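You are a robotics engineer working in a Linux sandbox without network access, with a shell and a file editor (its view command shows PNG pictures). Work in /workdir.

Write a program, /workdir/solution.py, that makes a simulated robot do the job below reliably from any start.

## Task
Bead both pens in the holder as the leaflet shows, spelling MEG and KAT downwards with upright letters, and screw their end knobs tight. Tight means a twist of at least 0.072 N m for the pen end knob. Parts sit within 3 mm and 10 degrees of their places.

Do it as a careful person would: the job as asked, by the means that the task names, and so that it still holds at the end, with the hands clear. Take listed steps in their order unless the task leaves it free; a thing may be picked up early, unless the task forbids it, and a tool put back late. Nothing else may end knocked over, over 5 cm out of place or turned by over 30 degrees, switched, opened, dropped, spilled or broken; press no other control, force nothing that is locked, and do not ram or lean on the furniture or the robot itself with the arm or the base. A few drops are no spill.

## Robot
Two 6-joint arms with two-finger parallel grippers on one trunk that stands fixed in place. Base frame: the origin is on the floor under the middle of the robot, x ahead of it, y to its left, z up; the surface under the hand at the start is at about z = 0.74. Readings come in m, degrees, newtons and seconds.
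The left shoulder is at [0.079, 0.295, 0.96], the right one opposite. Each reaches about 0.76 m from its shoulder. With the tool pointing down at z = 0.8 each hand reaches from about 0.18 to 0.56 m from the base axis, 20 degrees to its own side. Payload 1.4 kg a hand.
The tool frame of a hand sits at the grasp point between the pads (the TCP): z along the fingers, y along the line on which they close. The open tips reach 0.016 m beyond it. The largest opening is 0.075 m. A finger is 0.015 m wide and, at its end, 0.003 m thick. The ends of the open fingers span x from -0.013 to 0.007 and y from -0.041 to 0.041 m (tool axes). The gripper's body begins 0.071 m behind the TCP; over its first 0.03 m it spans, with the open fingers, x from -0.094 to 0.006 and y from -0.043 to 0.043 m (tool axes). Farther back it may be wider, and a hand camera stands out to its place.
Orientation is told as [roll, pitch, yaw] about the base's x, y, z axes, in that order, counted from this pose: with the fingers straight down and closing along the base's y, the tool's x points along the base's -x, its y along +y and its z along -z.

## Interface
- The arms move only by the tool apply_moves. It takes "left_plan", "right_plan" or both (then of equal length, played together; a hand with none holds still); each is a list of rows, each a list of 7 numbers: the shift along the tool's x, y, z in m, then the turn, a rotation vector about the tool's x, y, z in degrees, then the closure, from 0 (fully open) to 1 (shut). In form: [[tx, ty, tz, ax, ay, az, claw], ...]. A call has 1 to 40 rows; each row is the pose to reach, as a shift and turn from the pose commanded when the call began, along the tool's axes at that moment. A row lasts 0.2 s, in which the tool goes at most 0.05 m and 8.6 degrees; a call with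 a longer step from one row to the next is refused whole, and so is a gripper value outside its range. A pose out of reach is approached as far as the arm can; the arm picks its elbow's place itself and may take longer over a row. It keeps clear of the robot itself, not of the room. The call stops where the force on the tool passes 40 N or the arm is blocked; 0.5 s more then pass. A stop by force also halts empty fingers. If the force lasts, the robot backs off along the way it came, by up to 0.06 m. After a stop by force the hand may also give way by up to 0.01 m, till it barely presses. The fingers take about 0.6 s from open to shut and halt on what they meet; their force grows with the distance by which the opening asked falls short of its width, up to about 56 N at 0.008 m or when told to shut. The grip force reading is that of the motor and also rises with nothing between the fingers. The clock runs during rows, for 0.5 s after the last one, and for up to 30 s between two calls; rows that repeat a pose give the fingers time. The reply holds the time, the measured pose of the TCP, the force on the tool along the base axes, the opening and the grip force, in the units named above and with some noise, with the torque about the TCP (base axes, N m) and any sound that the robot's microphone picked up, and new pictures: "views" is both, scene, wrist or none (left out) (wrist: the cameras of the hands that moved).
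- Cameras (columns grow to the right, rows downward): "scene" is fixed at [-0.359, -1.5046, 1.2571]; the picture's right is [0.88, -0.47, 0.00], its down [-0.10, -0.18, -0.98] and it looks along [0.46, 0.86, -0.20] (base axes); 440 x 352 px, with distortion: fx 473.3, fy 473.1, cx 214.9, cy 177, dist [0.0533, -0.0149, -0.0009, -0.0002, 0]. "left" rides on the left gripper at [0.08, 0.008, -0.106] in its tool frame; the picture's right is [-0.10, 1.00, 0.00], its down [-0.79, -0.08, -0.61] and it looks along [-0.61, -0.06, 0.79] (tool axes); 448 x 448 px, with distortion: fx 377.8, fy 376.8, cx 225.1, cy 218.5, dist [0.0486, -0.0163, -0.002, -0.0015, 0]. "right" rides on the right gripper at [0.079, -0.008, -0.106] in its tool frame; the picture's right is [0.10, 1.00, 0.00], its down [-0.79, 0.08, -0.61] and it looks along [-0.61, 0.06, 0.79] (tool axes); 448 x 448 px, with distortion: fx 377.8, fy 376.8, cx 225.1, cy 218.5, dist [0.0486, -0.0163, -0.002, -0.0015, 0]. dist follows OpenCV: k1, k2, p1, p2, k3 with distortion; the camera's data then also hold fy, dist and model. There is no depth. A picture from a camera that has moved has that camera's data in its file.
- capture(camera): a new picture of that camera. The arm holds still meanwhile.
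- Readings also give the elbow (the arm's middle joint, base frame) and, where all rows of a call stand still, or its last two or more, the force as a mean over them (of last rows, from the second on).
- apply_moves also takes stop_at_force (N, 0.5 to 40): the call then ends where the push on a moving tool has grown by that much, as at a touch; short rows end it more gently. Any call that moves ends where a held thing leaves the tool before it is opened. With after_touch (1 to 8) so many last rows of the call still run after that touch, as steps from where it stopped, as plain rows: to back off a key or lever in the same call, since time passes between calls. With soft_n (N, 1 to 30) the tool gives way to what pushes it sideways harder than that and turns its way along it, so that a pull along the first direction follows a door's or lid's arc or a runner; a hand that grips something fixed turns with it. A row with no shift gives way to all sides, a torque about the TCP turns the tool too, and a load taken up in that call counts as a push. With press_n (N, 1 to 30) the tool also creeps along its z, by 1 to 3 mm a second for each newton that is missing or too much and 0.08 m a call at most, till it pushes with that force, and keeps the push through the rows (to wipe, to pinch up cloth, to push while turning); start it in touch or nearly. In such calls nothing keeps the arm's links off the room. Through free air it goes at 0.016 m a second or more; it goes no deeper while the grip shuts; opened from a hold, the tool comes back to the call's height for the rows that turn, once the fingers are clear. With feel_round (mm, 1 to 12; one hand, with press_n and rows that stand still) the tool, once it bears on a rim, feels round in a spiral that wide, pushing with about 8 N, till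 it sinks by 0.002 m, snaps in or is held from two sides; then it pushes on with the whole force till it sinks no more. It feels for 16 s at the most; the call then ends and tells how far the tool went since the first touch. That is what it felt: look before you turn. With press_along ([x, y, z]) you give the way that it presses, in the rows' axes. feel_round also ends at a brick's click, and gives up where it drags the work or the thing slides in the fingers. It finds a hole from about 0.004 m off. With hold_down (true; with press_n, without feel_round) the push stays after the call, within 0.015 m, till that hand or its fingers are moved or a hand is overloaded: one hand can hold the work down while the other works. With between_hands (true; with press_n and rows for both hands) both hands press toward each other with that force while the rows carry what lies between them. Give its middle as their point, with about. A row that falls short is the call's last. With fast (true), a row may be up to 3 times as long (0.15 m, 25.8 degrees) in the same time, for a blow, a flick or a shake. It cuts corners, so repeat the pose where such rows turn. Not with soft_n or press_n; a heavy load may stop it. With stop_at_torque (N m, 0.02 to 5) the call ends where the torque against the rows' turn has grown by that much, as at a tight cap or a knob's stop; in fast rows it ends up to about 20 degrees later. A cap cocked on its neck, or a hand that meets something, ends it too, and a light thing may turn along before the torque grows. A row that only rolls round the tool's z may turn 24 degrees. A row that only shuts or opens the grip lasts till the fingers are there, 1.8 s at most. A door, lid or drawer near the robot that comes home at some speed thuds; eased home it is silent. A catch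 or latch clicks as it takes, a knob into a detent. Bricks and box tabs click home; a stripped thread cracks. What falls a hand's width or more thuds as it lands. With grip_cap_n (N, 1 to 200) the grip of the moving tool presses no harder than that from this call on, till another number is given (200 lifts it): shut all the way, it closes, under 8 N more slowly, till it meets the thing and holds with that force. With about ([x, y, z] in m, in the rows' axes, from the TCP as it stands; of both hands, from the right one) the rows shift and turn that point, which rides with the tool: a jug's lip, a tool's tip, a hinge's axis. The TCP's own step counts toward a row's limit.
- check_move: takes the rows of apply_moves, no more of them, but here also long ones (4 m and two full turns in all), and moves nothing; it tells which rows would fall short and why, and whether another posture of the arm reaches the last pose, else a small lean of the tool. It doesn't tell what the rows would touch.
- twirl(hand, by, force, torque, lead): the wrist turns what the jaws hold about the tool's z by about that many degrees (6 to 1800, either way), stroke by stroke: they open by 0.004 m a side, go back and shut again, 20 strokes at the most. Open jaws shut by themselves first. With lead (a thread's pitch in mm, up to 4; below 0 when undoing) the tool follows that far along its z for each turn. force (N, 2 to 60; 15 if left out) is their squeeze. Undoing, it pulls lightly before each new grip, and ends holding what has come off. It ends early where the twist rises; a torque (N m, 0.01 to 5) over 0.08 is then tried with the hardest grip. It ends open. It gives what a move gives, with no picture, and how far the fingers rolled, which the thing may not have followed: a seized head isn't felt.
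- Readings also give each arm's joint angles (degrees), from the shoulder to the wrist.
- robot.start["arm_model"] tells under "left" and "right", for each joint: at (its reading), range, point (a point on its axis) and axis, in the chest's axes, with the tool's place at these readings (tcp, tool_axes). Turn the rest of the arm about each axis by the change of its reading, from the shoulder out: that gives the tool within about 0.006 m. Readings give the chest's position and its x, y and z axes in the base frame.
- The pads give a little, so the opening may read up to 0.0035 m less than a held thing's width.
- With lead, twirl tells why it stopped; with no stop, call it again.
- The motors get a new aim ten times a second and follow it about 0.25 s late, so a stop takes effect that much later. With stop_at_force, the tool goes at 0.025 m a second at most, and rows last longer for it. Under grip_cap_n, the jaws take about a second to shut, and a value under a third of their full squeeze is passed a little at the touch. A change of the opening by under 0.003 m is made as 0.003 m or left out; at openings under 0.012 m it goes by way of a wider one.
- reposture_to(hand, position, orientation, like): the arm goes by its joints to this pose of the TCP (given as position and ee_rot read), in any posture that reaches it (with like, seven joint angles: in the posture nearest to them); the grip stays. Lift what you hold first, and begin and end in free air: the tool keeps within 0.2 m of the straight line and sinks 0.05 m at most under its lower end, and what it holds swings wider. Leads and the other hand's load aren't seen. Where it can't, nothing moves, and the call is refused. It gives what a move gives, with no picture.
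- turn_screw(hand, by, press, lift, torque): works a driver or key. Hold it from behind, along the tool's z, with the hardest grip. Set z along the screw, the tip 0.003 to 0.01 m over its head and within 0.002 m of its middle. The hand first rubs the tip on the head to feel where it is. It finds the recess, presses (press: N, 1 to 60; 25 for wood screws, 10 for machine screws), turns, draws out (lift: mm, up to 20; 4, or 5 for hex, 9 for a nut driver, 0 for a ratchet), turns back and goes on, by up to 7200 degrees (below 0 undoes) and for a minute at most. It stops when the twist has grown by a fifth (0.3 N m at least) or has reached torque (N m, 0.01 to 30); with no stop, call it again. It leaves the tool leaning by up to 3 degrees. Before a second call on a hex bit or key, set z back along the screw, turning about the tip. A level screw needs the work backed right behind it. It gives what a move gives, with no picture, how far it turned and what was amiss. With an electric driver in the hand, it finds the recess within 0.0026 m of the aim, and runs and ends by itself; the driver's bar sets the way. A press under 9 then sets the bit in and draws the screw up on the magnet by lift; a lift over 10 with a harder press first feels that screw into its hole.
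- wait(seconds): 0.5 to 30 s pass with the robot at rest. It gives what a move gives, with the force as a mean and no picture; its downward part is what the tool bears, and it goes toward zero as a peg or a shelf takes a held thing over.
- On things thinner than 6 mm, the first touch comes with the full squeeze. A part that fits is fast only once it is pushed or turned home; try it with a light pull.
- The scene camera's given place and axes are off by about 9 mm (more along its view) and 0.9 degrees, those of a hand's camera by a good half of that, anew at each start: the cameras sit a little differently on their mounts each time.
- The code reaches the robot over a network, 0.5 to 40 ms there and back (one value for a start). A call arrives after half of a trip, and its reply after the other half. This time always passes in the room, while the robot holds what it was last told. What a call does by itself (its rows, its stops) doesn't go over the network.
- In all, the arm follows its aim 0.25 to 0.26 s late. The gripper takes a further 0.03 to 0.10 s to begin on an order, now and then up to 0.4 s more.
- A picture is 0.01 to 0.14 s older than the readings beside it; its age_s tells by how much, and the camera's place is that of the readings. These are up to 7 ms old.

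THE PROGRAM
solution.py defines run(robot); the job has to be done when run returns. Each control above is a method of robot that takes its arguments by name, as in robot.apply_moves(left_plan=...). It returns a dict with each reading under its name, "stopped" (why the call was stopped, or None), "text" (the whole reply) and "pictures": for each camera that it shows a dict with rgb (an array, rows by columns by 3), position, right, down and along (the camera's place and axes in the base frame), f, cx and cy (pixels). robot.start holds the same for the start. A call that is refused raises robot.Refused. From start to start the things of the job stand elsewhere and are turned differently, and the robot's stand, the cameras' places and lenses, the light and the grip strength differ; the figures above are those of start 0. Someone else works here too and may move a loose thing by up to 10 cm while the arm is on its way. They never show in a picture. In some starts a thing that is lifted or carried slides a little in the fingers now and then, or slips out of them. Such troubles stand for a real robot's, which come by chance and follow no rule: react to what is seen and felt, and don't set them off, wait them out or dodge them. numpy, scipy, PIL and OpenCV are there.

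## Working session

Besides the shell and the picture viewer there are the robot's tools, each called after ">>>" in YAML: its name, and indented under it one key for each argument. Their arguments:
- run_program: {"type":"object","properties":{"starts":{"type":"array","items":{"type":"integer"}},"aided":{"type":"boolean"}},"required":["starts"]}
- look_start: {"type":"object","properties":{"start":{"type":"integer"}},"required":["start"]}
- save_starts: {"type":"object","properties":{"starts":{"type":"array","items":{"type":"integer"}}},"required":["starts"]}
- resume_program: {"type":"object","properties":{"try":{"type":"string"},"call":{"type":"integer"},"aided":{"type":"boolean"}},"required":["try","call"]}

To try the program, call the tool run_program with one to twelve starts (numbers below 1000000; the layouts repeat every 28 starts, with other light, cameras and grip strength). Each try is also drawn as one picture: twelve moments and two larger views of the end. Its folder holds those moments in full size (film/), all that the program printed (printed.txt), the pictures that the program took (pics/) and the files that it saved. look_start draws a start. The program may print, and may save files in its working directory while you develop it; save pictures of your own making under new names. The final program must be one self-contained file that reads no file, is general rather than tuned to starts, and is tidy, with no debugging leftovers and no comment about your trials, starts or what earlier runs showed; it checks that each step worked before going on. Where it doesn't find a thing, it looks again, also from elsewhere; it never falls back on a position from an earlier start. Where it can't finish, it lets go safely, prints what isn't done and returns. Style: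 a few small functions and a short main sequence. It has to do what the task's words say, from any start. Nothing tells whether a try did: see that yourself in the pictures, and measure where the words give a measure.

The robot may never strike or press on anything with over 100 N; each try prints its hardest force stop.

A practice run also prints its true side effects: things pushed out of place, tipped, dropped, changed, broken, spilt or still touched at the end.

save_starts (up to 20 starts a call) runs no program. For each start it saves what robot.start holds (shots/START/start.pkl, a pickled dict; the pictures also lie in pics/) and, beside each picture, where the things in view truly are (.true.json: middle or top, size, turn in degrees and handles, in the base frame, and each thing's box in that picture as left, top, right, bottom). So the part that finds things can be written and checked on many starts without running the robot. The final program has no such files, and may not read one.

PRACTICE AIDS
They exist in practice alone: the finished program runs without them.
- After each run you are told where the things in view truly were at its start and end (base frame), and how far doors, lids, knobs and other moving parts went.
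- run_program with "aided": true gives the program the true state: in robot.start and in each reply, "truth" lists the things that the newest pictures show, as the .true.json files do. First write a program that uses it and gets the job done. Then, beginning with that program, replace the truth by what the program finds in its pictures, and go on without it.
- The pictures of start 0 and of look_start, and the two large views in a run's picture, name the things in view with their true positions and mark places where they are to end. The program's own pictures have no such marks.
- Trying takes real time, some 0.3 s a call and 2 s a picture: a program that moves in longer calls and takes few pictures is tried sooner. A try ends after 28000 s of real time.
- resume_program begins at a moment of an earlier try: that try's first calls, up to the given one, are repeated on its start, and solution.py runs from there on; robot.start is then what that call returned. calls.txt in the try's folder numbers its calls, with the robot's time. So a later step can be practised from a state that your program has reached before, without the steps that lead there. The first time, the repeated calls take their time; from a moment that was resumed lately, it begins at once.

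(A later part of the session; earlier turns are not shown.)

>>> run_program:
  starts: [169,171,172,177,178,179,187,192,193,194]
  aided: false

```text
start 169: the program ran to its end; ended at 2836 s after 1845 calls; force stops 2, the hardest at 40 N; side effects: none; picture: runs/035_start169/film.png
truly, at the start (base frame, m): pink pen middle [0.527, 0.211, 0.823], turned -92.0 degrees; white round bead middle [0.559, -0.065, 0.755], turned 59.0 degrees; green letter bead middle [0.645, -0.15, 0.747], turned -4.0 degrees; yellow letter bead middle [0.505, -0.159, 0.755], turned 164.0 degrees; red letter bead middle [0.565, 0.095, 0.747], turned 101.0 degrees; white round bead middle [0.537, -0.255, 0.747], turned -73.0 degrees; teal pen middle [0.458, 0.216, 0.823], turned -92.0 degrees; black round bead middle [0.602, 0.16, 0.747], turned -121.0 degrees; blue letter bead middle [0.384, -0.142, 0.747], turned 98.0 degrees; purple letter bead middle [0.613, 0.066, 0.747], turned -39.0 degrees; orange letter bead middle [0.36, -0.238, 0.747], turned -76.0 degrees; black round bead middle [0.629, -0.002, 0.747], turned -19.0 degrees; pen end knob middle [0.462, -0.075, 0.756], turned 13.0 degrees; pen end knob middle [0.466, -0.255, 0.747], turned 14.0 degrees; pen rack middle [0.492, 0.212, 0.76], turned -92.0 degrees; teal round bead middle [0.503, -0.121, 0.755], turned 93.0 degrees
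truly, at the end (base frame, m): pink pen middle [0.505, 0.091, 0.823], turned -93.0 degrees; white round bead middle [0.506, 0.091, 0.831], turned 19.0 degrees; green letter bead middle [0.505, 0.091, 0.845], turned -89.0 degrees; yellow letter bead middle [0.505, 0.091, 0.859], turned 88.0 degrees; red letter bead middle [0.506, 0.091, 0.873], turned -172.0 degrees; white round bead middle [0.506, 0.091, 0.887], turned -136.0 degrees; teal pen middle [0.506, 0.01, 0.823], turned -90.0 degrees; black round bead middle [0.507, 0.009, 0.887], turned 66.0 degrees; blue letter bead middle [0.507, 0.009, 0.845], turned 4.0 degrees; purple letter bead middle [0.507, 0.009, 0.859], turned -95.0 degrees; orange letter bead middle [0.507, 0.009, 0.873], turned 146.0 degrees; black round bead middle [0.507, 0.009, 0.831], turned -107.0 degrees; pen end knob middle [0.505, 0.092, 0.901], turned -16.0 degrees; pen end knob middle [0.507, 0.009, 0.901], turned -132.0 degrees; pen rack middle [0.492, 0.212, 0.76], turned -92.0 degrees; black leather cuff middle [0.53, -0.328, 0.759], turned 0.0 degrees
The knob on the pink pen held 0.12 N m after 28 strokes.
Trying again, as the knob piece is no longer where it was.
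Trying again, as the knob on the teal pen does not get tight.
The knob on the teal pen held 0.19 N m after 36 strokes.
Stopping, as a step failed again and again. Not done: the letters on the teal pen square.

start 171: the program ran to its end; ended at 2791 s after 1625 calls; force stops 0; side effects: none; picture: runs/035_start171/film.png
truly, at the start (base frame, m): pink pen middle [0.469, 0.301, 0.823], turned -77.0 degrees; white round bead middle [0.358, 0.104, 0.747], turned 21.0 degrees; green letter bead middle [0.307, -0.13, 0.747], turned -103.0 degrees; yellow letter bead middle [0.464, -0.213, 0.747], turned 76.0 degrees; red letter bead middle [0.44, 0.132, 0.747], turned -22.0 degrees; white round bead middle [0.68, -0.181, 0.747], turned 58.0 degrees; teal pen middle [0.401, 0.288, 0.823], turned -77.0 degrees; black round bead middle [0.574, 0.043, 0.747], turned -38.0 degrees; blue letter bead middle [0.569, -0.217, 0.747], turned 80.0 degrees; purple letter bead middle [0.547, -0.067, 0.755], turned -171.0 degrees; orange letter bead middle [0.746, -0.157, 0.747], turned -29.0 degrees; black round bead middle [0.449, 0.096, 0.747], turned -64.0 degrees; pen end knob middle [0.431, 0.032, 0.748], turned 180.0 degrees; pen end knob middle [0.501, -0.222, 0.748], turned 60.0 degrees; pen rack middle [0.435, 0.293, 0.76], turned -77.0 degrees; brown leather cuff middle [0.53, -0.362, 0.759], turned 0.0 degrees
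truly, at the end (base frame, m): pink pen middle [0.505, 0.14, 0.823], turned -149.0 degrees; white round bead middle [0.505, 0.14, 0.831], turned 47.0 degrees; green letter bead middle [0.505, 0.14, 0.845], turned 0.0 degrees; yellow letter bead middle [0.505, 0.14, 0.859], turned 90.0 degrees; red letter bead middle [0.505, 0.14, 0.873], turned -3.0 degrees; white round bead middle [0.504, 0.14, 0.887], turned 78.0 degrees; teal pen middle [0.506, 0.059, 0.823], turned -90.0 degrees; black round bead middle [0.506, 0.057, 0.887], turned 53.0 degrees; blue letter bead middle [0.506, 0.058, 0.845], turned 41.0 degrees; purple letter bead middle [0.507, 0.058, 0.859], turned 130.0 degrees; orange letter bead middle [0.506, 0.057, 0.873], turned -84.0 degrees; black round bead middle [0.506, 0.058, 0.831], turned -93.0 degrees; pen end knob middle [0.505, 0.14, 0.901], turned 150.0 degrees; pen end knob middle [0.507, 0.057, 0.901], turned -92.0 degrees; pen rack middle [0.435, 0.295, 0.76], turned -78.0 degrees
Trying again, as the orange piece is not in the fingers.
The knob on the pink pen held 0.15 N m after 28 strokes.
The knob on the teal pen held 0.18 N m after 28 strokes.
Stopping, as a step failed again and again. Not done: the letters on the teal pen square.

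start 172: the program ran to its end; ended at 3526 s after 1980 calls; force stops 0; side effects: none; picture: runs/035_start172/film.png
truly, at the start (base frame, m): pink pen middle [0.487, 0.189, 0.823], turned -118.0 degrees; white round bead middle [0.563, 0.163, 0.747], turned -47.0 degrees; green letter bead middle [0.584, -0.262, 0.747], turned -109.0 degrees; yellow letter bead middle [0.465, -0.25, 0.755], turned -6.0 degrees; red letter bead middle [0.689, -0.008, 0.747], turned 20.0 degrees; white round bead middle [0.317, -0.274, 0.747], turned 109.0 degrees; teal pen middle [0.427, 0.225, 0.823], turned -118.0 degrees; black round bead middle [0.627, 0.01, 0.747], turned -83.0 degrees; blue letter bead middle [0.368, -0.231, 0.747], turned -16.0 degrees; purple letter bead middle [0.563, 0.026, 0.747], turned -143.0 degrees; orange letter bead middle [0.443, -0.329, 0.747], turned -20.0 degrees; black round bead middle [0.491, 0.123, 0.747], turned -176.0 degrees; pen end knob middle [0.429, -0.134, 0.756], turned 94.0 degrees; pen end knob middle [0.437, -0.248, 0.756], turned 94.0 degrees; pen rack middle [0.456, 0.206, 0.76], turned -118.0 degrees; brown leather cuff middle [0.53, -0.462, 0.759], turned 0.0 degrees
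truly, at the end (base frame, m): pink pen middle [0.504, 0.04, 0.823], turned -87.0 degrees; white round bead middle [0.505, 0.04, 0.831], turned -39.0 degrees; green letter bead middle [0.504, 0.04, 0.845], turned -90.0 degrees; yellow letter bead middle [0.504, 0.04, 0.859], turned -2.0 degrees; red letter bead middle [0.503, 0.04, 0.873], turned 91.0 degrees; white round bead middle [0.504, 0.04, 0.887], turned -95.0 degrees; teal pen middle [0.506, -0.04, 0.823], turned -89.0 degrees; black round bead middle [0.507, -0.041, 0.887], turned 174.0 degrees; blue letter bead middle [0.506, -0.04, 0.845], turned -17.0 degrees; purple letter bead middle [0.506, -0.041, 0.859], turned 72.0 degrees; orange letter bead middle [0.506, -0.041, 0.873], turned 72.0 degrees; black round bead middle [0.506, -0.04, 0.831], turned 118.0 degrees; pen end knob middle [0.503, 0.04, 0.901], turned 19.0 degrees; pen end knob middle [0.507, -0.041, 0.901], turned -69.0 degrees; pen rack middle [0.457, 0.208, 0.76], turned -119.0 degrees; teal round bead middle [0.471, -0.167, 0.755], turned 94.0 degrees
Trying again, as the purple piece is not in the fingers.
Trying again, as the left arm was held up on its way.
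Trying again, as the left arm was held up on its way.
Trying again, as the left arm was held up on its way.
The knob on the pink pen held 0.13 N m after 28 strokes.
The knob on the teal pen held 0.20 N m after 31 strokes.

start 177: the program ran to its end; ended at 2162 s after 1220 calls; force stops 0; side effects: none; picture: runs/035_start177/film.png
truly, at the start (base frame, m): pink pen middle [0.269, 0.578, 0.823], turned -24.0 degrees; white round bead middle [0.372, 0.18, 0.747], turned 119.0 degrees; green letter bead middle [0.498, 0.071, 0.747], turned 116.0 degrees; yellow letter bead middle [0.605, 0.173, 0.747], turned -159.0 degrees; red letter bead middle [0.599, 0.288, 0.747], turned 150.0 degrees; white round bead middle [0.64, 0.267, 0.747], turned -142.0 degrees; teal pen middle [0.239, 0.516, 0.823], turned -24.0 degrees; black round bead middle [0.508, 0.251, 0.755], turned 37.0 degrees; blue letter bead middle [0.324, 0.199, 0.747], turned 9.0 degrees; purple letter bead middle [0.551, 0.397, 0.747], turned -135.0 degrees; orange letter bead middle [0.448, 0.126, 0.747], turned -27.0 degrees; black round bead middle [0.446, 0.346, 0.747], turned -62.0 degrees; pen end knob middle [0.425, 0.216, 0.756], turned 135.0 degrees; pen end knob middle [0.482, 0.139, 0.756], turned -104.0 degrees; pen rack middle [0.255, 0.546, 0.76], turned -24.0 degrees; teal round bead middle [0.479, 0.216, 0.755], turned 135.0 degrees
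truly, at the end (base frame, m): pink pen middle [0.33, 0.386, 0.823], turned -45.0 degrees; white round bead middle [0.33, 0.387, 0.831], turned -156.0 degrees; green letter bead middle [0.33, 0.387, 0.845], turned -133.0 degrees; yellow letter bead middle [0.33, 0.387, 0.859], turned -47.0 degrees; red letter bead middle [0.33, 0.387, 0.873], turned -139.0 degrees; white round bead middle [0.33, 0.387, 0.887], turned -103.0 degrees; teal pen middle [0.385, 0.328, 0.823], turned 12.0 degrees; black round bead middle [0.386, 0.328, 0.887], turned 57.0 degrees; blue letter bead middle [0.386, 0.328, 0.845], turned 46.0 degrees; purple letter bead middle [0.386, 0.328, 0.859], turned -138.0 degrees; orange letter bead middle [0.385, 0.328, 0.873], turned 42.0 degrees; black round bead middle [0.386, 0.328, 0.831], turned 64.0 degrees; pen end knob middle [0.331, 0.387, 0.901], turned 135.0 degrees; pen end knob middle [0.385, 0.328, 0.901], turned -124.0 degrees; pen rack middle [0.255, 0.546, 0.76], turned -24.0 degrees; teal round bead middle [0.479, 0.215, 0.755], turned 135.0 degrees
Trying again, as the hand was stopped while turning the knob.
The knob on the pink pen held 0.13 N m after 28 strokes.
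The knob on the teal pen held 0.12 N m after 28 strokes.

start 178: the program ran to its end; ended at 2511 s after 1484 calls; force stops 0; side effects: none; picture: runs/035_start178/film.png
truly, at the start (base frame, m): pink pen middle [0.472, 0.21, 0.823], turned -80.0 degrees; white round bead middle [0.483, 0.037, 0.747], turned 99.0 degrees; green letter bead middle [0.378, -0.115, 0.747], turned -81.0 degrees; yellow letter bead middle [0.452, -0.224, 0.747], turned 176.0 degrees; red letter bead middle [0.651, 0.117, 0.747], turned 61.0 degrees; white round bead middle [0.715, -0.117, 0.747], turned -143.0 degrees; teal pen middle [0.404, 0.201, 0.823], turned -80.0 degrees; black round bead middle [0.581, 0.282, 0.747], turned 6.0 degrees; blue letter bead middle [0.394, -0.037, 0.747], turned 173.0 degrees; purple letter bead middle [0.375, 0.11, 0.747], turned 121.0 degrees; black round bead middle [0.386, 0.001, 0.747], turned -12.0 degrees; pen end knob middle [0.645, -0.004, 0.748], turned 44.0 degrees; pen end knob middle [0.581, -0.137, 0.756], turned 170.0 degrees; pen rack middle [0.438, 0.204, 0.76], turned -80.0 degrees; brown leather cuff middle [0.58, -0.362, 0.759], turned 0.0 degrees; beige leather cuff middle [0.58, -0.32, 0.759], turned 0.0 degrees
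truly, at the end (base frame, m): pink pen middle [0.555, 0.14, 0.823], turned -92.0 degrees; white round bead middle [0.555, 0.14, 0.831], turned 81.0 degrees; green letter bead middle [0.555, 0.14, 0.845], turned -93.0 degrees; yellow letter bead middle [0.555, 0.14, 0.859], turned 180.0 degrees; red letter bead middle [0.554, 0.14, 0.873], turned 0.0 degrees; white round bead middle [0.555, 0.14, 0.887], turned 65.0 degrees; teal pen middle [0.555, 0.059, 0.823], turned 151.0 degrees; black round bead middle [0.555, 0.058, 0.887], turned 159.0 degrees; blue letter bead middle [0.556, 0.059, 0.845], turned 89.0 degrees; purple letter bead middle [0.555, 0.059, 0.859], turned 89.0 degrees; orange letter bead middle [0.555, 0.058, 0.873], turned 90.0 degrees; black round bead middle [0.555, 0.059, 0.831], turned -37.0 degrees; pen end knob middle [0.555, 0.14, 0.901], turned 68.0 degrees; pen end knob middle [0.556, 0.058, 0.901], turned -26.0 degrees; pen rack middle [0.437, 0.204, 0.76], turned -80.0 degrees
The knob on the pink pen held 0.11 N m after 28 strokes.
The knob on the teal pen held 0.12 N m after 31 strokes.

start 179: the program ran to its end; ended at 2211 s after 1301 calls; force stops 0; side effects: none; picture: runs/035_start179/film.png
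truly, at the start (base frame, m): pink pen middle [0.567, 0.341, 0.823], turned -97.0 degrees; white round bead middle [0.404, 0.156, 0.747], turned 26.0 degrees; green letter bead middle [0.412, -0.068, 0.747], turned -99.0 degrees; yellow letter bead middle [0.499, -0.164, 0.747], turned 107.0 degrees; red letter bead middle [0.468, 0.086, 0.747], turned 4.0 degrees; white round bead middle [0.758, -0.045, 0.747], turned 16.0 degrees; teal pen middle [0.499, 0.352, 0.823], turned -97.0 degrees; black round bead middle [0.676, 0.027, 0.747], turned -32.0 degrees; blue letter bead middle [0.443, -0.03, 0.747], turned 58.0 degrees; purple letter bead middle [0.665, 0.24, 0.747], turned 87.0 degrees; orange letter bead middle [0.614, -0.161, 0.747], turned -63.0 degrees; black round bead middle [0.63, -0.004, 0.755], turned 99.0 degrees; pen end knob middle [0.492, 0.045, 0.748], turned 13.0 degrees; pen end knob middle [0.503, -0.112, 0.756], turned 90.0 degrees; pen rack middle [0.532, 0.345, 0.76], turned -97.0 degrees; brown leather cuff middle [0.58, -0.312, 0.759], turned 0.0 degrees
truly, at the end (base frame, m): pink pen middle [0.555, 0.19, 0.823], turned -93.0 degrees; white round bead middle [0.555, 0.191, 0.831], turned 42.0 degrees; green letter bead middle [0.555, 0.19, 0.845], turned -90.0 degrees; yellow letter bead middle [0.555, 0.19, 0.859], turned 178.0 degrees; red letter bead middle [0.555, 0.19, 0.873], turned -3.0 degrees; white round bead middle [0.555, 0.19, 0.887], turned 84.0 degrees; teal pen middle [0.555, 0.11, 0.823], turned -93.0 degrees; black round bead middle [0.554, 0.11, 0.887], turned -52.0 degrees; blue letter bead middle [0.554, 0.111, 0.845], turned 92.0 degrees; purple letter bead middle [0.554, 0.111, 0.859], turned 89.0 degrees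; orange letter bead middle [0.554, 0.111, 0.873], turned 3.0 degrees; black round bead middle [0.554, 0.11, 0.831], turned 106.0 degrees; pen end knob middle [0.555, 0.19, 0.901], turned 9.0 degrees; pen end knob middle [0.554, 0.111, 0.901], turned 44.0 degrees; pen rack middle [0.532, 0.346, 0.76], turned -98.0 degrees
The knob on the pink pen held 0.16 N m after 28 strokes.
The knob on the teal pen held 0.15 N m after 28 strokes.

start 187: the program ran to its end; ended at 2920 s after 1706 calls; force stops 0; side effects: none; picture: runs/035_start187/film.png
truly, at the start (base frame, m): pink pen middle [0.511, 0.218, 0.823], turned -62.0 degrees; white round bead middle [0.398, 0.07, 0.747], turned -87.0 degrees; green letter bead middle [0.351, -0.141, 0.747], turned 143.0 degrees; yellow letter bead middle [0.522, -0.298, 0.747], turned 11.0 degrees; red letter bead middle [0.402, -0.247, 0.747], turned 56.0 degrees; white round bead middle [0.395, -0.316, 0.747], turned -107.0 degrees; teal pen middle [0.449, 0.188, 0.823], turned -62.0 degrees; black round bead middle [0.623, 0.051, 0.747], turned 150.0 degrees; blue letter bead middle [0.644, -0.205, 0.747], turned -58.0 degrees; purple letter bead middle [0.389, -0.023, 0.747], turned 10.0 degrees; orange letter bead middle [0.632, -0.293, 0.747], turned 139.0 degrees; black round bead middle [0.555, -0.081, 0.747], turned -179.0 degrees; pen end knob middle [0.453, -0.148, 0.756], turned 90.0 degrees; pen end knob middle [0.453, -0.262, 0.756], turned 90.0 degrees; pen rack middle [0.48, 0.202, 0.76], turned -62.0 degrees; teal round bead middle [0.491, -0.186, 0.755], turned 90.0 degrees
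truly, at the end (base frame, m): pink pen middle [0.505, 0.04, 0.823], turned -29.0 degrees; white round bead middle [0.505, 0.04, 0.831], turned -152.0 degrees; green letter bead middle [0.505, 0.04, 0.845], turned 163.0 degrees; yellow letter bead middle [0.504, 0.04, 0.859], turned -15.0 degrees; red letter bead middle [0.504, 0.04, 0.873], turned 66.0 degrees; white round bead middle [0.504, 0.039, 0.887], turned 0.0 degrees; teal pen middle [0.505, -0.04, 0.823], turned -34.0 degrees; black round bead middle [0.505, -0.04, 0.831], turned 165.0 degrees; blue letter bead middle [0.505, -0.041, 0.845], turned -89.0 degrees; purple letter bead middle [0.504, -0.041, 0.859], turned 2.0 degrees; orange letter bead middle [0.504, -0.041, 0.873], turned 180.0 degrees; black round bead middle [0.504, -0.041, 0.887], turned -162.0 degrees; pen end knob middle [0.505, 0.039, 0.901], turned -33.0 degrees; pen end knob middle [0.505, -0.041, 0.901], turned 4.0 degrees; pen rack middle [0.48, 0.202, 0.76], turned -62.0 degrees; teal round bead middle [0.491, -0.186, 0.755], turned 90.0 degrees
Trying again, as no black piece was found within reach.
The knob on the pink pen held 0.17 N m after 28 strokes.
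The knob on the teal pen held 0.17 N m after 28 strokes.

start 192: the program ran to its end; ended at 2750 s after 1589 calls; force stops 0; side effects: none; picture: runs/035_start192/film.png
truly, at the start (base frame, m): pink pen middle [0.566, 0.234, 0.823], turned -104.0 degrees; white round bead middle [0.65, 0.054, 0.747], turned 168.0 degrees; green letter bead middle [0.383, -0.148, 0.747], turned 127.0 degrees; yellow letter bead middle [0.276, -0.082, 0.747], turned 65.0 degrees; red letter bead middle [0.578, 0.107, 0.747], turned -63.0 degrees; white round bead middle [0.353, -0.289, 0.747], turned -150.0 degrees; teal pen middle [0.5, 0.253, 0.823], turned -104.0 degrees; black round bead middle [0.443, -0.055, 0.747], turned -31.0 degrees; blue letter bead middle [0.618, -0.236, 0.747], turned 164.0 degrees; purple letter bead middle [0.414, 0.052, 0.747], turned -158.0 degrees; orange letter bead middle [0.743, -0.158, 0.747], turned -100.0 degrees; black round bead middle [0.48, 0.169, 0.747], turned -173.0 degrees; pen end knob middle [0.349, -0.001, 0.748], turned 118.0 degrees; pen end knob middle [0.453, -0.212, 0.756], turned 90.0 degrees; pen rack middle [0.532, 0.242, 0.76], turned -104.0 degrees; teal round bead middle [0.491, -0.136, 0.755], turned 90.0 degrees
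truly, at the end (base frame, m): pink pen middle [0.505, 0.09, 0.823], turned -91.0 degrees; white round bead middle [0.505, 0.09, 0.831], turned -153.0 degrees; green letter bead middle [0.504, 0.09, 0.845], turned -179.0 degrees; yellow letter bead middle [0.505, 0.09, 0.859], turned -180.0 degrees; red letter bead middle [0.505, 0.09, 0.873], turned -1.0 degrees; white round bead middle [0.505, 0.09, 0.887], turned -179.0 degrees; teal pen middle [0.506, 0.009, 0.823], turned -90.0 degrees; black round bead middle [0.507, 0.007, 0.887], turned 81.0 degrees; blue letter bead middle [0.506, 0.008, 0.845], turned 143.0 degrees; purple letter bead middle [0.506, 0.008, 0.859], turned 138.0 degrees; orange letter bead middle [0.506, 0.008, 0.873], turned -145.0 degrees; black round bead middle [0.506, 0.008, 0.831], turned -172.0 degrees; pen end knob middle [0.505, 0.09, 0.901], turned 14.0 degrees; pen end knob middle [0.506, 0.007, 0.901], turned -132.0 degrees; black leather cuff middle [0.53, -0.328, 0.759], turned 0.0 degrees; beige leather cuff middle [0.53, -0.37, 0.759], turned 0.0 degrees
The knob on the pink pen held 0.15 N m after 28 strokes.
The knob on the teal pen held 0.21 N m after 31 strokes.
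Stopping, as a step failed again and again. Not done: the letters on the teal pen square.

start 193: the program ran to its end; ended at 2627 s after 1591 calls; force stops 1, the hardest at 40 N; side effects: none; picture: runs/035_start193/film.png
truly, at the start (base frame, m): pink pen middle [0.588, 0.379, 0.823], turned -60.0 degrees; white round bead middle [0.621, 0.064, 0.747], turned 88.0 degrees; green letter bead middle [0.713, -0.106, 0.747], turned -113.0 degrees; yellow letter bead middle [0.355, -0.035, 0.747], turned 36.0 degrees; red letter bead middle [0.463, 0.187, 0.747], turned 123.0 degrees; white round bead middle [0.485, -0.069, 0.756], turned 37.0 degrees; teal pen middle [0.527, 0.347, 0.823], turned -60.0 degrees; black round bead middle [0.409, 0.101, 0.747], turned 93.0 degrees; blue letter bead middle [0.387, -0.139, 0.747], turned -98.0 degrees; purple letter bead middle [0.485, 0.268, 0.747], turned -128.0 degrees; orange letter bead middle [0.653, -0.025, 0.747], turned -111.0 degrees; black round bead middle [0.472, 0.137, 0.747], turned -103.0 degrees; pen end knob middle [0.49, 0.013, 0.756], turned 87.0 degrees; pen end knob middle [0.484, -0.101, 0.756], turned 87.0 degrees; brown leather cuff middle [0.58, -0.312, 0.759], turned 0.0 degrees; beige leather cuff middle [0.58, -0.27, 0.759], turned 0.0 degrees
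truly, at the end (base frame, m): pink pen middle [0.555, 0.19, 0.823], turned -35.0 degrees; white round bead middle [0.554, 0.19, 0.831], turned 137.0 degrees; green letter bead middle [0.554, 0.19, 0.845], turned -90.0 degrees; yellow letter bead middle [0.554, 0.19, 0.859], turned 91.0 degrees; red letter bead middle [0.555, 0.19, 0.873], turned -177.0 degrees; white round bead middle [0.555, 0.189, 0.887], turned 23.0 degrees; teal pen middle [0.555, 0.11, 0.823], turned -91.0 degrees; black round bead middle [0.555, 0.111, 0.887], turned 73.0 degrees; blue letter bead middle [0.555, 0.11, 0.845], turned -91.0 degrees; purple letter bead middle [0.555, 0.11, 0.859], turned -91.0 degrees; orange letter bead middle [0.555, 0.11, 0.873], turned 1.0 degrees; black round bead middle [0.555, 0.11, 0.831], turned -91.0 degrees; pen end knob middle [0.555, 0.19, 0.901], turned 56.0 degrees; pen end knob middle [0.554, 0.111, 0.901], turned 60.0 degrees
Trying again, as the white piece does not go onto the pink pen.
Trying again, as the green piece is not in the fingers.
The knob on the pink pen held 0.15 N m after 28 strokes.
The knob on the teal pen held 0.15 N m after 28 strokes.

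start 194: the program ran to its end; ended at 2936 s after 1800 calls; force stops 0; side effects: none; picture: runs/035_start194/film.png
truly, at the start (base frame, m): pink pen middle [0.475, 0.236, 0.823], turned -76.0 degrees; white round bead middle [0.395, 0.097, 0.747], turned 168.0 degrees; green letter bead middle [0.574, -0.228, 0.747], turned 120.0 degrees; yellow letter bead middle [0.625, -0.211, 0.747], turned 150.0 degrees; red letter bead middle [0.588, 0.105, 0.747], turned -96.0 degrees; teal pen middle [0.408, 0.222, 0.823], turned -76.0 degrees; black round bead middle [0.594, 0.217, 0.747], turned 76.0 degrees; blue letter bead middle [0.459, -0.218, 0.747], turned 147.0 degrees; purple letter bead middle [0.566, 0.169, 0.747], turned 124.0 degrees; orange letter bead middle [0.504, -0.187, 0.747], turned 167.0 degrees; black round bead middle [0.607, 0.063, 0.747], turned -86.0 degrees; pen end knob middle [0.473, -0.043, 0.756], turned 94.0 degrees; pen end knob middle [0.48, -0.157, 0.756], turned 94.0 degrees; pen rack middle [0.442, 0.228, 0.76], turned -76.0 degrees; brown leather cuff middle [0.53, -0.362, 0.759], turned 0.0 degrees; beige leather cuff middle [0.53, -0.32, 0.759], turned 0.0 degrees
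truly, at the end (base frame, m): pink pen middle [0.505, 0.14, 0.823], turned -86.0 degrees; white round bead middle [0.506, 0.14, 0.831], turned -172.0 degrees; green letter bead middle [0.505, 0.14, 0.845], turned 178.0 degrees; yellow letter bead middle [0.505, 0.14, 0.859], turned 0.0 degrees; red letter bead middle [0.505, 0.139, 0.873], turned -89.0 degrees; white round bead middle [0.505, 0.14, 0.887], turned -131.0 degrees; teal pen middle [0.506, 0.059, 0.823], turned -150.0 degrees; black round bead middle [0.507, 0.057, 0.887], turned -98.0 degrees; blue letter bead middle [0.506, 0.058, 0.845], turned 142.0 degrees; purple letter bead middle [0.506, 0.058, 0.859], turned 136.0 degrees; orange letter bead middle [0.507, 0.057, 0.873], turned -140.0 degrees; black round bead middle [0.506, 0.059, 0.831], turned -48.0 degrees; pen end knob middle [0.505, 0.14, 0.901], turned 33.0 degrees; pen end knob middle [0.507, 0.057, 0.901], turned 19.0 degrees; pen rack middle [0.441, 0.228, 0.76], turned -76.0 degrees
The knob on the pink pen held 0.15 N m after 28 strokes.
The knob on the teal pen held 0.14 N m after 31 strokes.
Stopping, as a step failed again and again. Not done: the letters on the teal pen square.
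```

```bash
cd /workdir; ls runs/035_start171/pics | tail -4; ls runs/035_start171/pics | wc -l; cat > tools/t133.py <<'EOF'
import sys,glob,cv2,numpy as np
rows=[]
for a in sys.argv[1:]:
    run,lo,hi,step=(a.split(':')+['1'])[:4]
    fs=sorted(glob.glob(f'/workdir/runs/035_start{run}/pics/*.png'),key=lambda f:int(f.split('/')[-1].split('_')[0]))[int(lo):int(hi) or None:int(step)]
    ims=[]
    for f in fs:
        im=cv2.imread(f)[::-1,::-1][200:448,150:300].copy();cv2.putText(im,run+':'+f.split('/')[-1][:-6],(2,12),0,.4,(0,0,255),1);ims.append(im)
    ims+=[np.zeros_like(ims[0])]*(12-len(ims));rows.append(np.hstack(ims[:12]))
cv2.imwrite('/workdir/tmp/a.png',np.vstack(rows))
EOF
python tools/t133.py 172:-12:0 187:-12:0 171:-39:0:3 192:-39:0:3 194:-39:0:3 178:-12:0
```

```text
863_left.json
863_left.png
866_left.json
866_left.png
694
```

View /workdir/tmp/a.png

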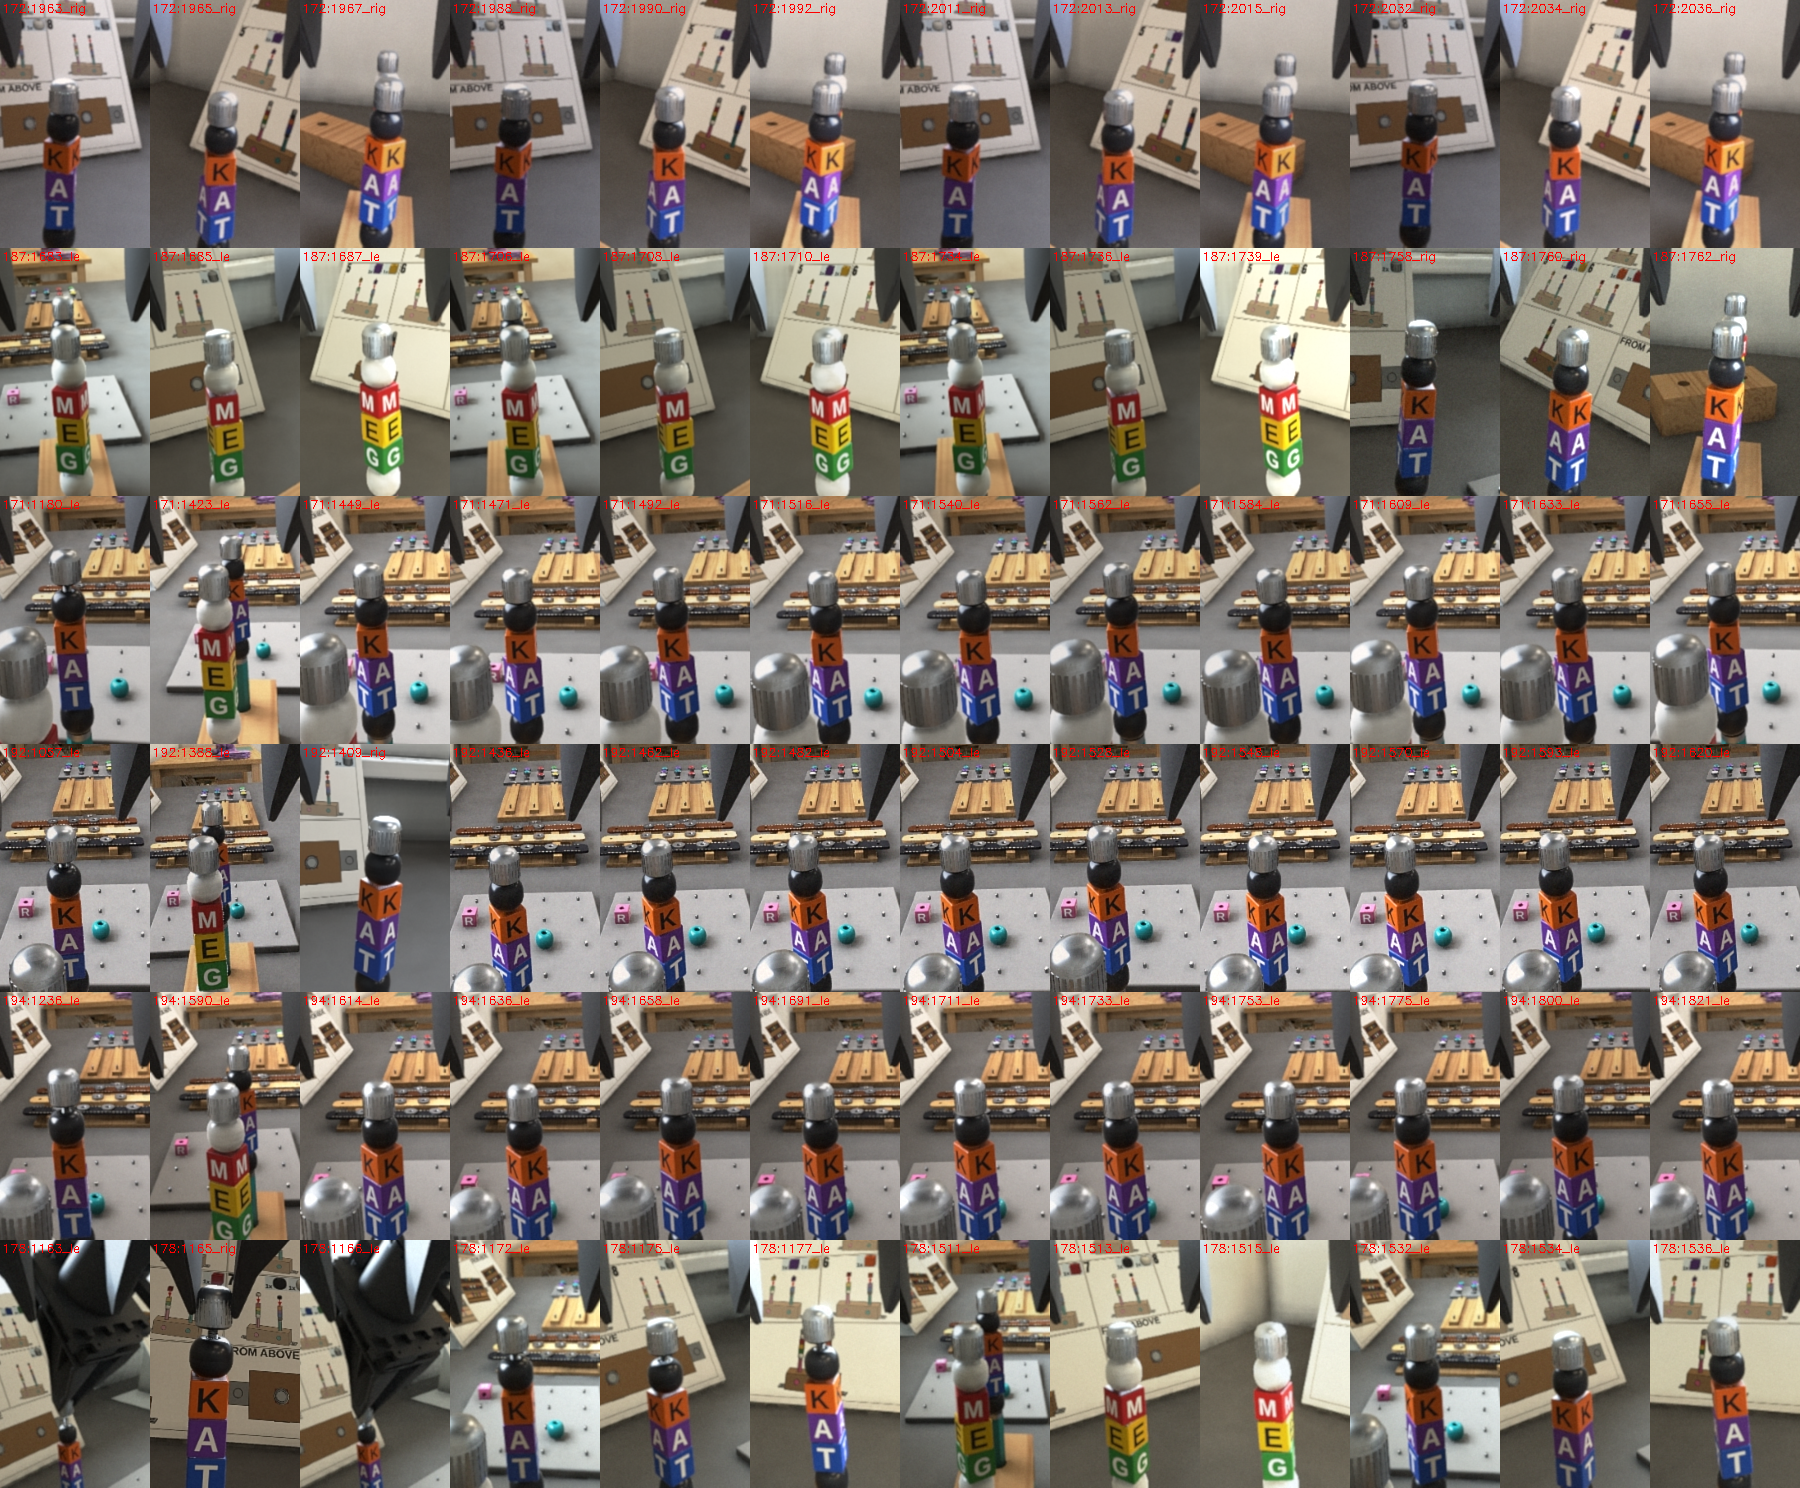

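```bash
cd /workdir; ls parts tmp/parts_ctx10; diff -r tmp/parts_ctx10 parts | head -300
```

```text
parts:
00_head.py
10_geom.py
20_kin.py
25_arm.py
30_shot.py
32_shapes.py
35_fit.py
40_calibrate.py
50_find.py
55_bench.py
58_survey.py
60_travel.py
65_grasp.py
68_fetch.py
70_pens.py
75_thread.py
80_knob.py
90_main.py

tmp/parts_ctx10:
00_head.py
10_geom.py
20_kin.py
25_arm.py
30_shot.py
32_shapes.py
35_fit.py
40_calibrate.py
50_find.py
55_bench.py
58_survey.py
60_travel.py
65_grasp.py
68_fetch.py
70_pens.py
75_thread.py
80_knob.py
90_main.py
diff -r tmp/parts_ctx10/00_head.py parts/00_head.py
8c8
< from itertools import combinations, cycle, product
---
> from itertools import combinations, cycle, product, takewhile
diff -r tmp/parts_ctx10/50_find.py parts/50_find.py
171c171
<     """A pen, with the names of the beads on it."""
---
>     """A pen, with the names of the beads on it and the strokes that its knob has had."""
172a173,174
>     strokes: int = 0
>     rounds_only: bool = False
193a196,197
>         if self.rounds_only:
>             return PEN[:2] + [part for part, name in zip(stack, self.beads) if shape_of(name) is ROUND]
210c214
< FACE = np.dstack([np.full((23, 23), 7), *np.meshgrid(*[np.linspace(-5.5, 5.5, 23)] * 2)]) * MM
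---
> FACE = np.dstack([np.full((27, 27), 7), *np.meshgrid(*[np.linspace(-6.5, 6.5, 27)] * 2)]) * MM
214,217d217
< def pattern(values):
<     return unit(np.ravel(values - np.mean(values)) + 1e-9)
< 
< 
219c219
<     """A cube's six faces, as their axes and the patterns that they should show."""
---
>     """A cube's six faces, as their axes and the patterns that they should show within a millimetre of their middles."""
221c221
<     lines = [np.int32(16 * (2 * line + 11)) for line in strokes]
---
>     lines = [np.int32(16 * (2 * line + 13)) for line in strokes]
224c224
<     letter, hole = (pattern(cv2.GaussianBlur(face, (0, 0), 1)) for face in (letter, hole))
---
>     letter, hole = (cv2.GaussianBlur(face, (0, 0), 1)[2:-2, 2:-2] for face in (letter, hole))
238c238,239
<                 total += width ** 2 * pattern(sample(shot.grey, shot.pixels(points))) @ expected
---
>                 patch = np.float32(sample(shot.grey, shot.pixels(points)))
>                 total += width ** 2 * cv2.matchTemplate(patch, expected, cv2.TM_CCOEFF_NORMED).max()
diff -r tmp/parts_ctx10/70_pens.py parts/70_pens.py
46c46
< def persist(bench, step, done, check_first=False):
---
> def persist(bench, step, done):
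51c51
<             if (attempt or check_first) and done():
---
>             if attempt and done():
diff -r tmp/parts_ctx10/80_knob.py parts/80_knob.py
4,6c4,6
< # it; they end before the pen could skip in its socket.
< STROKE, SHORT_STROKE, WIND_UP, PEN_PLAY = np.array([90, 24, 12, 5]) * DEG
< TIGHT = 0.095
---
> # it; they go on in small steps, so as to end before the pen could skip in its socket.
> STROKE, SHORT_STROKE, SMALL_STEP, WIND_UP, PEN_PLAY = np.array([90, 20, 4, 12, 5]) * DEG
> RUN_DOWN, TIGHT = 28, 0.105
22c22
<     """A beaded pen, as an arm sees it from three sides."""
---
>     """A beaded pen, as an arm sees it from three sides; the cubes may have turned, so they count only at need."""
24c24,27
<     seen = pen.spotted(shots, np.diag([2, 2, 1.5]) * MM, (DEG, DEG, 0))
---
>     doubt = np.diag([2, 2, 1.5]) * MM, (DEG, DEG, 0)
>     seen = replace(pen, rounds_only=True).spotted(shots, *doubt)
>     if seen.clarity < 0.2:
>         seen = pen.spotted(shots, *doubt)
40c43
<         self.middle = measure(bench, self.arm, pen).point(PEN_LENGTH + 1.5 * MM)
---
>         self.middle = measure(bench, self.arm, pen).point(PEN_LENGTH - 0.5 * MM)
62,63c65,72
<     def twist(self, force):
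<         """Makes a short stroke and eases off again; returns the torque that was read at its end."""
---
>     def step_on(self):
>         """Turns a little further, without pressing on where the knob holds the hand off its way."""
>         told = links(self.arm.base, self.arm.motors_for(self.tool_at(self.angle + np.array([0, SMALL_STEP]))))[-1]
>         self.arm.play(inverse(told[:1]) @ told[1:])
>         self.angle += SMALL_STEP
> 
>     def twist(self, force, enough):
>         """Makes a short stroke, a little longer till the torque is enough, and eases off; returns the torques read."""
66,68c75,81
<         torque = np.mean([self.arm.feel("moment")[2] for _ in range(8)])
<         note('twist', force, round(torque, 3), true_look(self.arm, self.middle))
<         self.swing(SHORT_STROKE - WIND_UP, 0.4)
---
>         torques = []
>         while len(torques) < 7 and max(torques, default=0) < enough:
>             if torques:
>                 self.step_on()
>             torques.append(np.mean([self.arm.feel("moment")[2] for _ in range(5)]))
>         note('twist', force, np.round(torques, 3), self.arm.read('grip_width'), self.arm.read('force'), true_look(self.arm, self.middle))
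>         self.swing(self.angle - WIND_UP, 0.4)
70c83
<         return torque
---
>         return torques
74c87
<     """Screws the knob on a pen down till it resists; returns whether there is one."""
---
>     """Screws the knob on a pen down till it resists three times running; returns whether there is one."""
77,78c90,91
<         friction = hand.twist(0)
<         for strokes in (26, 3, 3, 4, 6):
---
>         friction = np.mean(hand.twist(0, np.inf))
>         for strokes in (max(RUN_DOWN - pen.strokes, 1), 3, 4):
80a94
>                     pen.strokes = 0
83c97,100
<             if np.mean([hand.twist(HARDEST_GRIP) for _ in range(3)]) - friction > TIGHT:
---
>                 pen.strokes += 1
>             twists = (hand.twist(HARDEST_GRIP, friction + TIGHT)[-1] - friction for _ in range(3))
>             torques = list(takewhile(lambda torque: torque >= TIGHT, twists))
>             if len(torques) == 3:
84a102
>                 print(f"The knob on the {pen.name} pen held {np.mean(torques):.2f} N m after {pen.strokes} strokes.")
97,100c115,119
< def pinch_cubes(bench, pen, turned):
<     """Shuts the pads on a pen's three cubes, at an angle to the holder; returns how wide they then are."""
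<     def tool_for(seen):
<         return tool_at(seen.point(COLLAR + 1.6 * BEAD), aim(bench.heading + turned, 50 * DEG))
---
> def pinch_cubes(bench, pen, askew):
>     """Shuts the pads on a pen's three cubes, first askew and then square with the holder; returns how wide they are."""
>     def tools_for(seen):
>         axes = aim(bench.heading + np.array([askew, 0]), np.full(2, 50 * DEG))
>         return tool_at(seen.point(COLLAR + 1.6 * BEAD) + 2 * MM * bench.holder[:3, 0], axes)
103,109c122,130
<     arm = min(bench.arms, key=lambda arm: hindrance(bench, arm, tool_for(pen)[None], pen, back)[0])
<     tool, arm.claw = tool_for(measure(bench, arm, pen)), 1 - GAPE / OPENING
<     travel(bench, arm, pose(back) @ tool)
<     arm.settle(tool)
<     for force in (GENTLE_GRIP, HARDEST_GRIP):
<         arm.open_to(0, rows=3, grip_cap_n=force)
<         note('  pinch', force, arm.read('grip_width'), true_look(arm, pen.place))
---
>     arm = min(bench.arms, key=lambda arm: hindrance(bench, arm, tools_for(pen), pen, back).sum())
>     tools, arm.claw = tools_for(measure(bench, arm, pen)), 1 - GAPE / OPENING
>     travel(bench, arm, pose(back) @ tools[0])
>     for tool in tools:
>         arm.open_to(GAPE)
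>         arm.settle(tool)
>         for force in (GENTLE_GRIP, HARDEST_GRIP):
>             arm.open_to(0, rows=3, grip_cap_n=force)
>             note('  pinch', force, arm.read('grip_width'), true_look(arm, pen.place))
117,120c138,140
<     """Lines the letters up with the holder; a cube that stands corner first shows by its width, and is first pinched askew."""
<     pen, askew = bench.pens[name], cycle((-20 * DEG, 20 * DEG))
<     persist(bench, lambda: pinch_cubes(bench, pen, next(askew)),
<             lambda: abs(pinch_cubes(bench, pen, 0) - BEAD) < 2 * MM, check_first=True)
---
>     """Lines the letters up with the holder; a cube that stays corner first shows by its width."""
>     pen, askew = bench.pens[name], cycle(np.array([8, -20, 20, 0]) * DEG)
>     persist(bench, lambda: None, lambda: abs(pinch_cubes(bench, pen, next(askew)) - BEAD) < 2 * MM)
```

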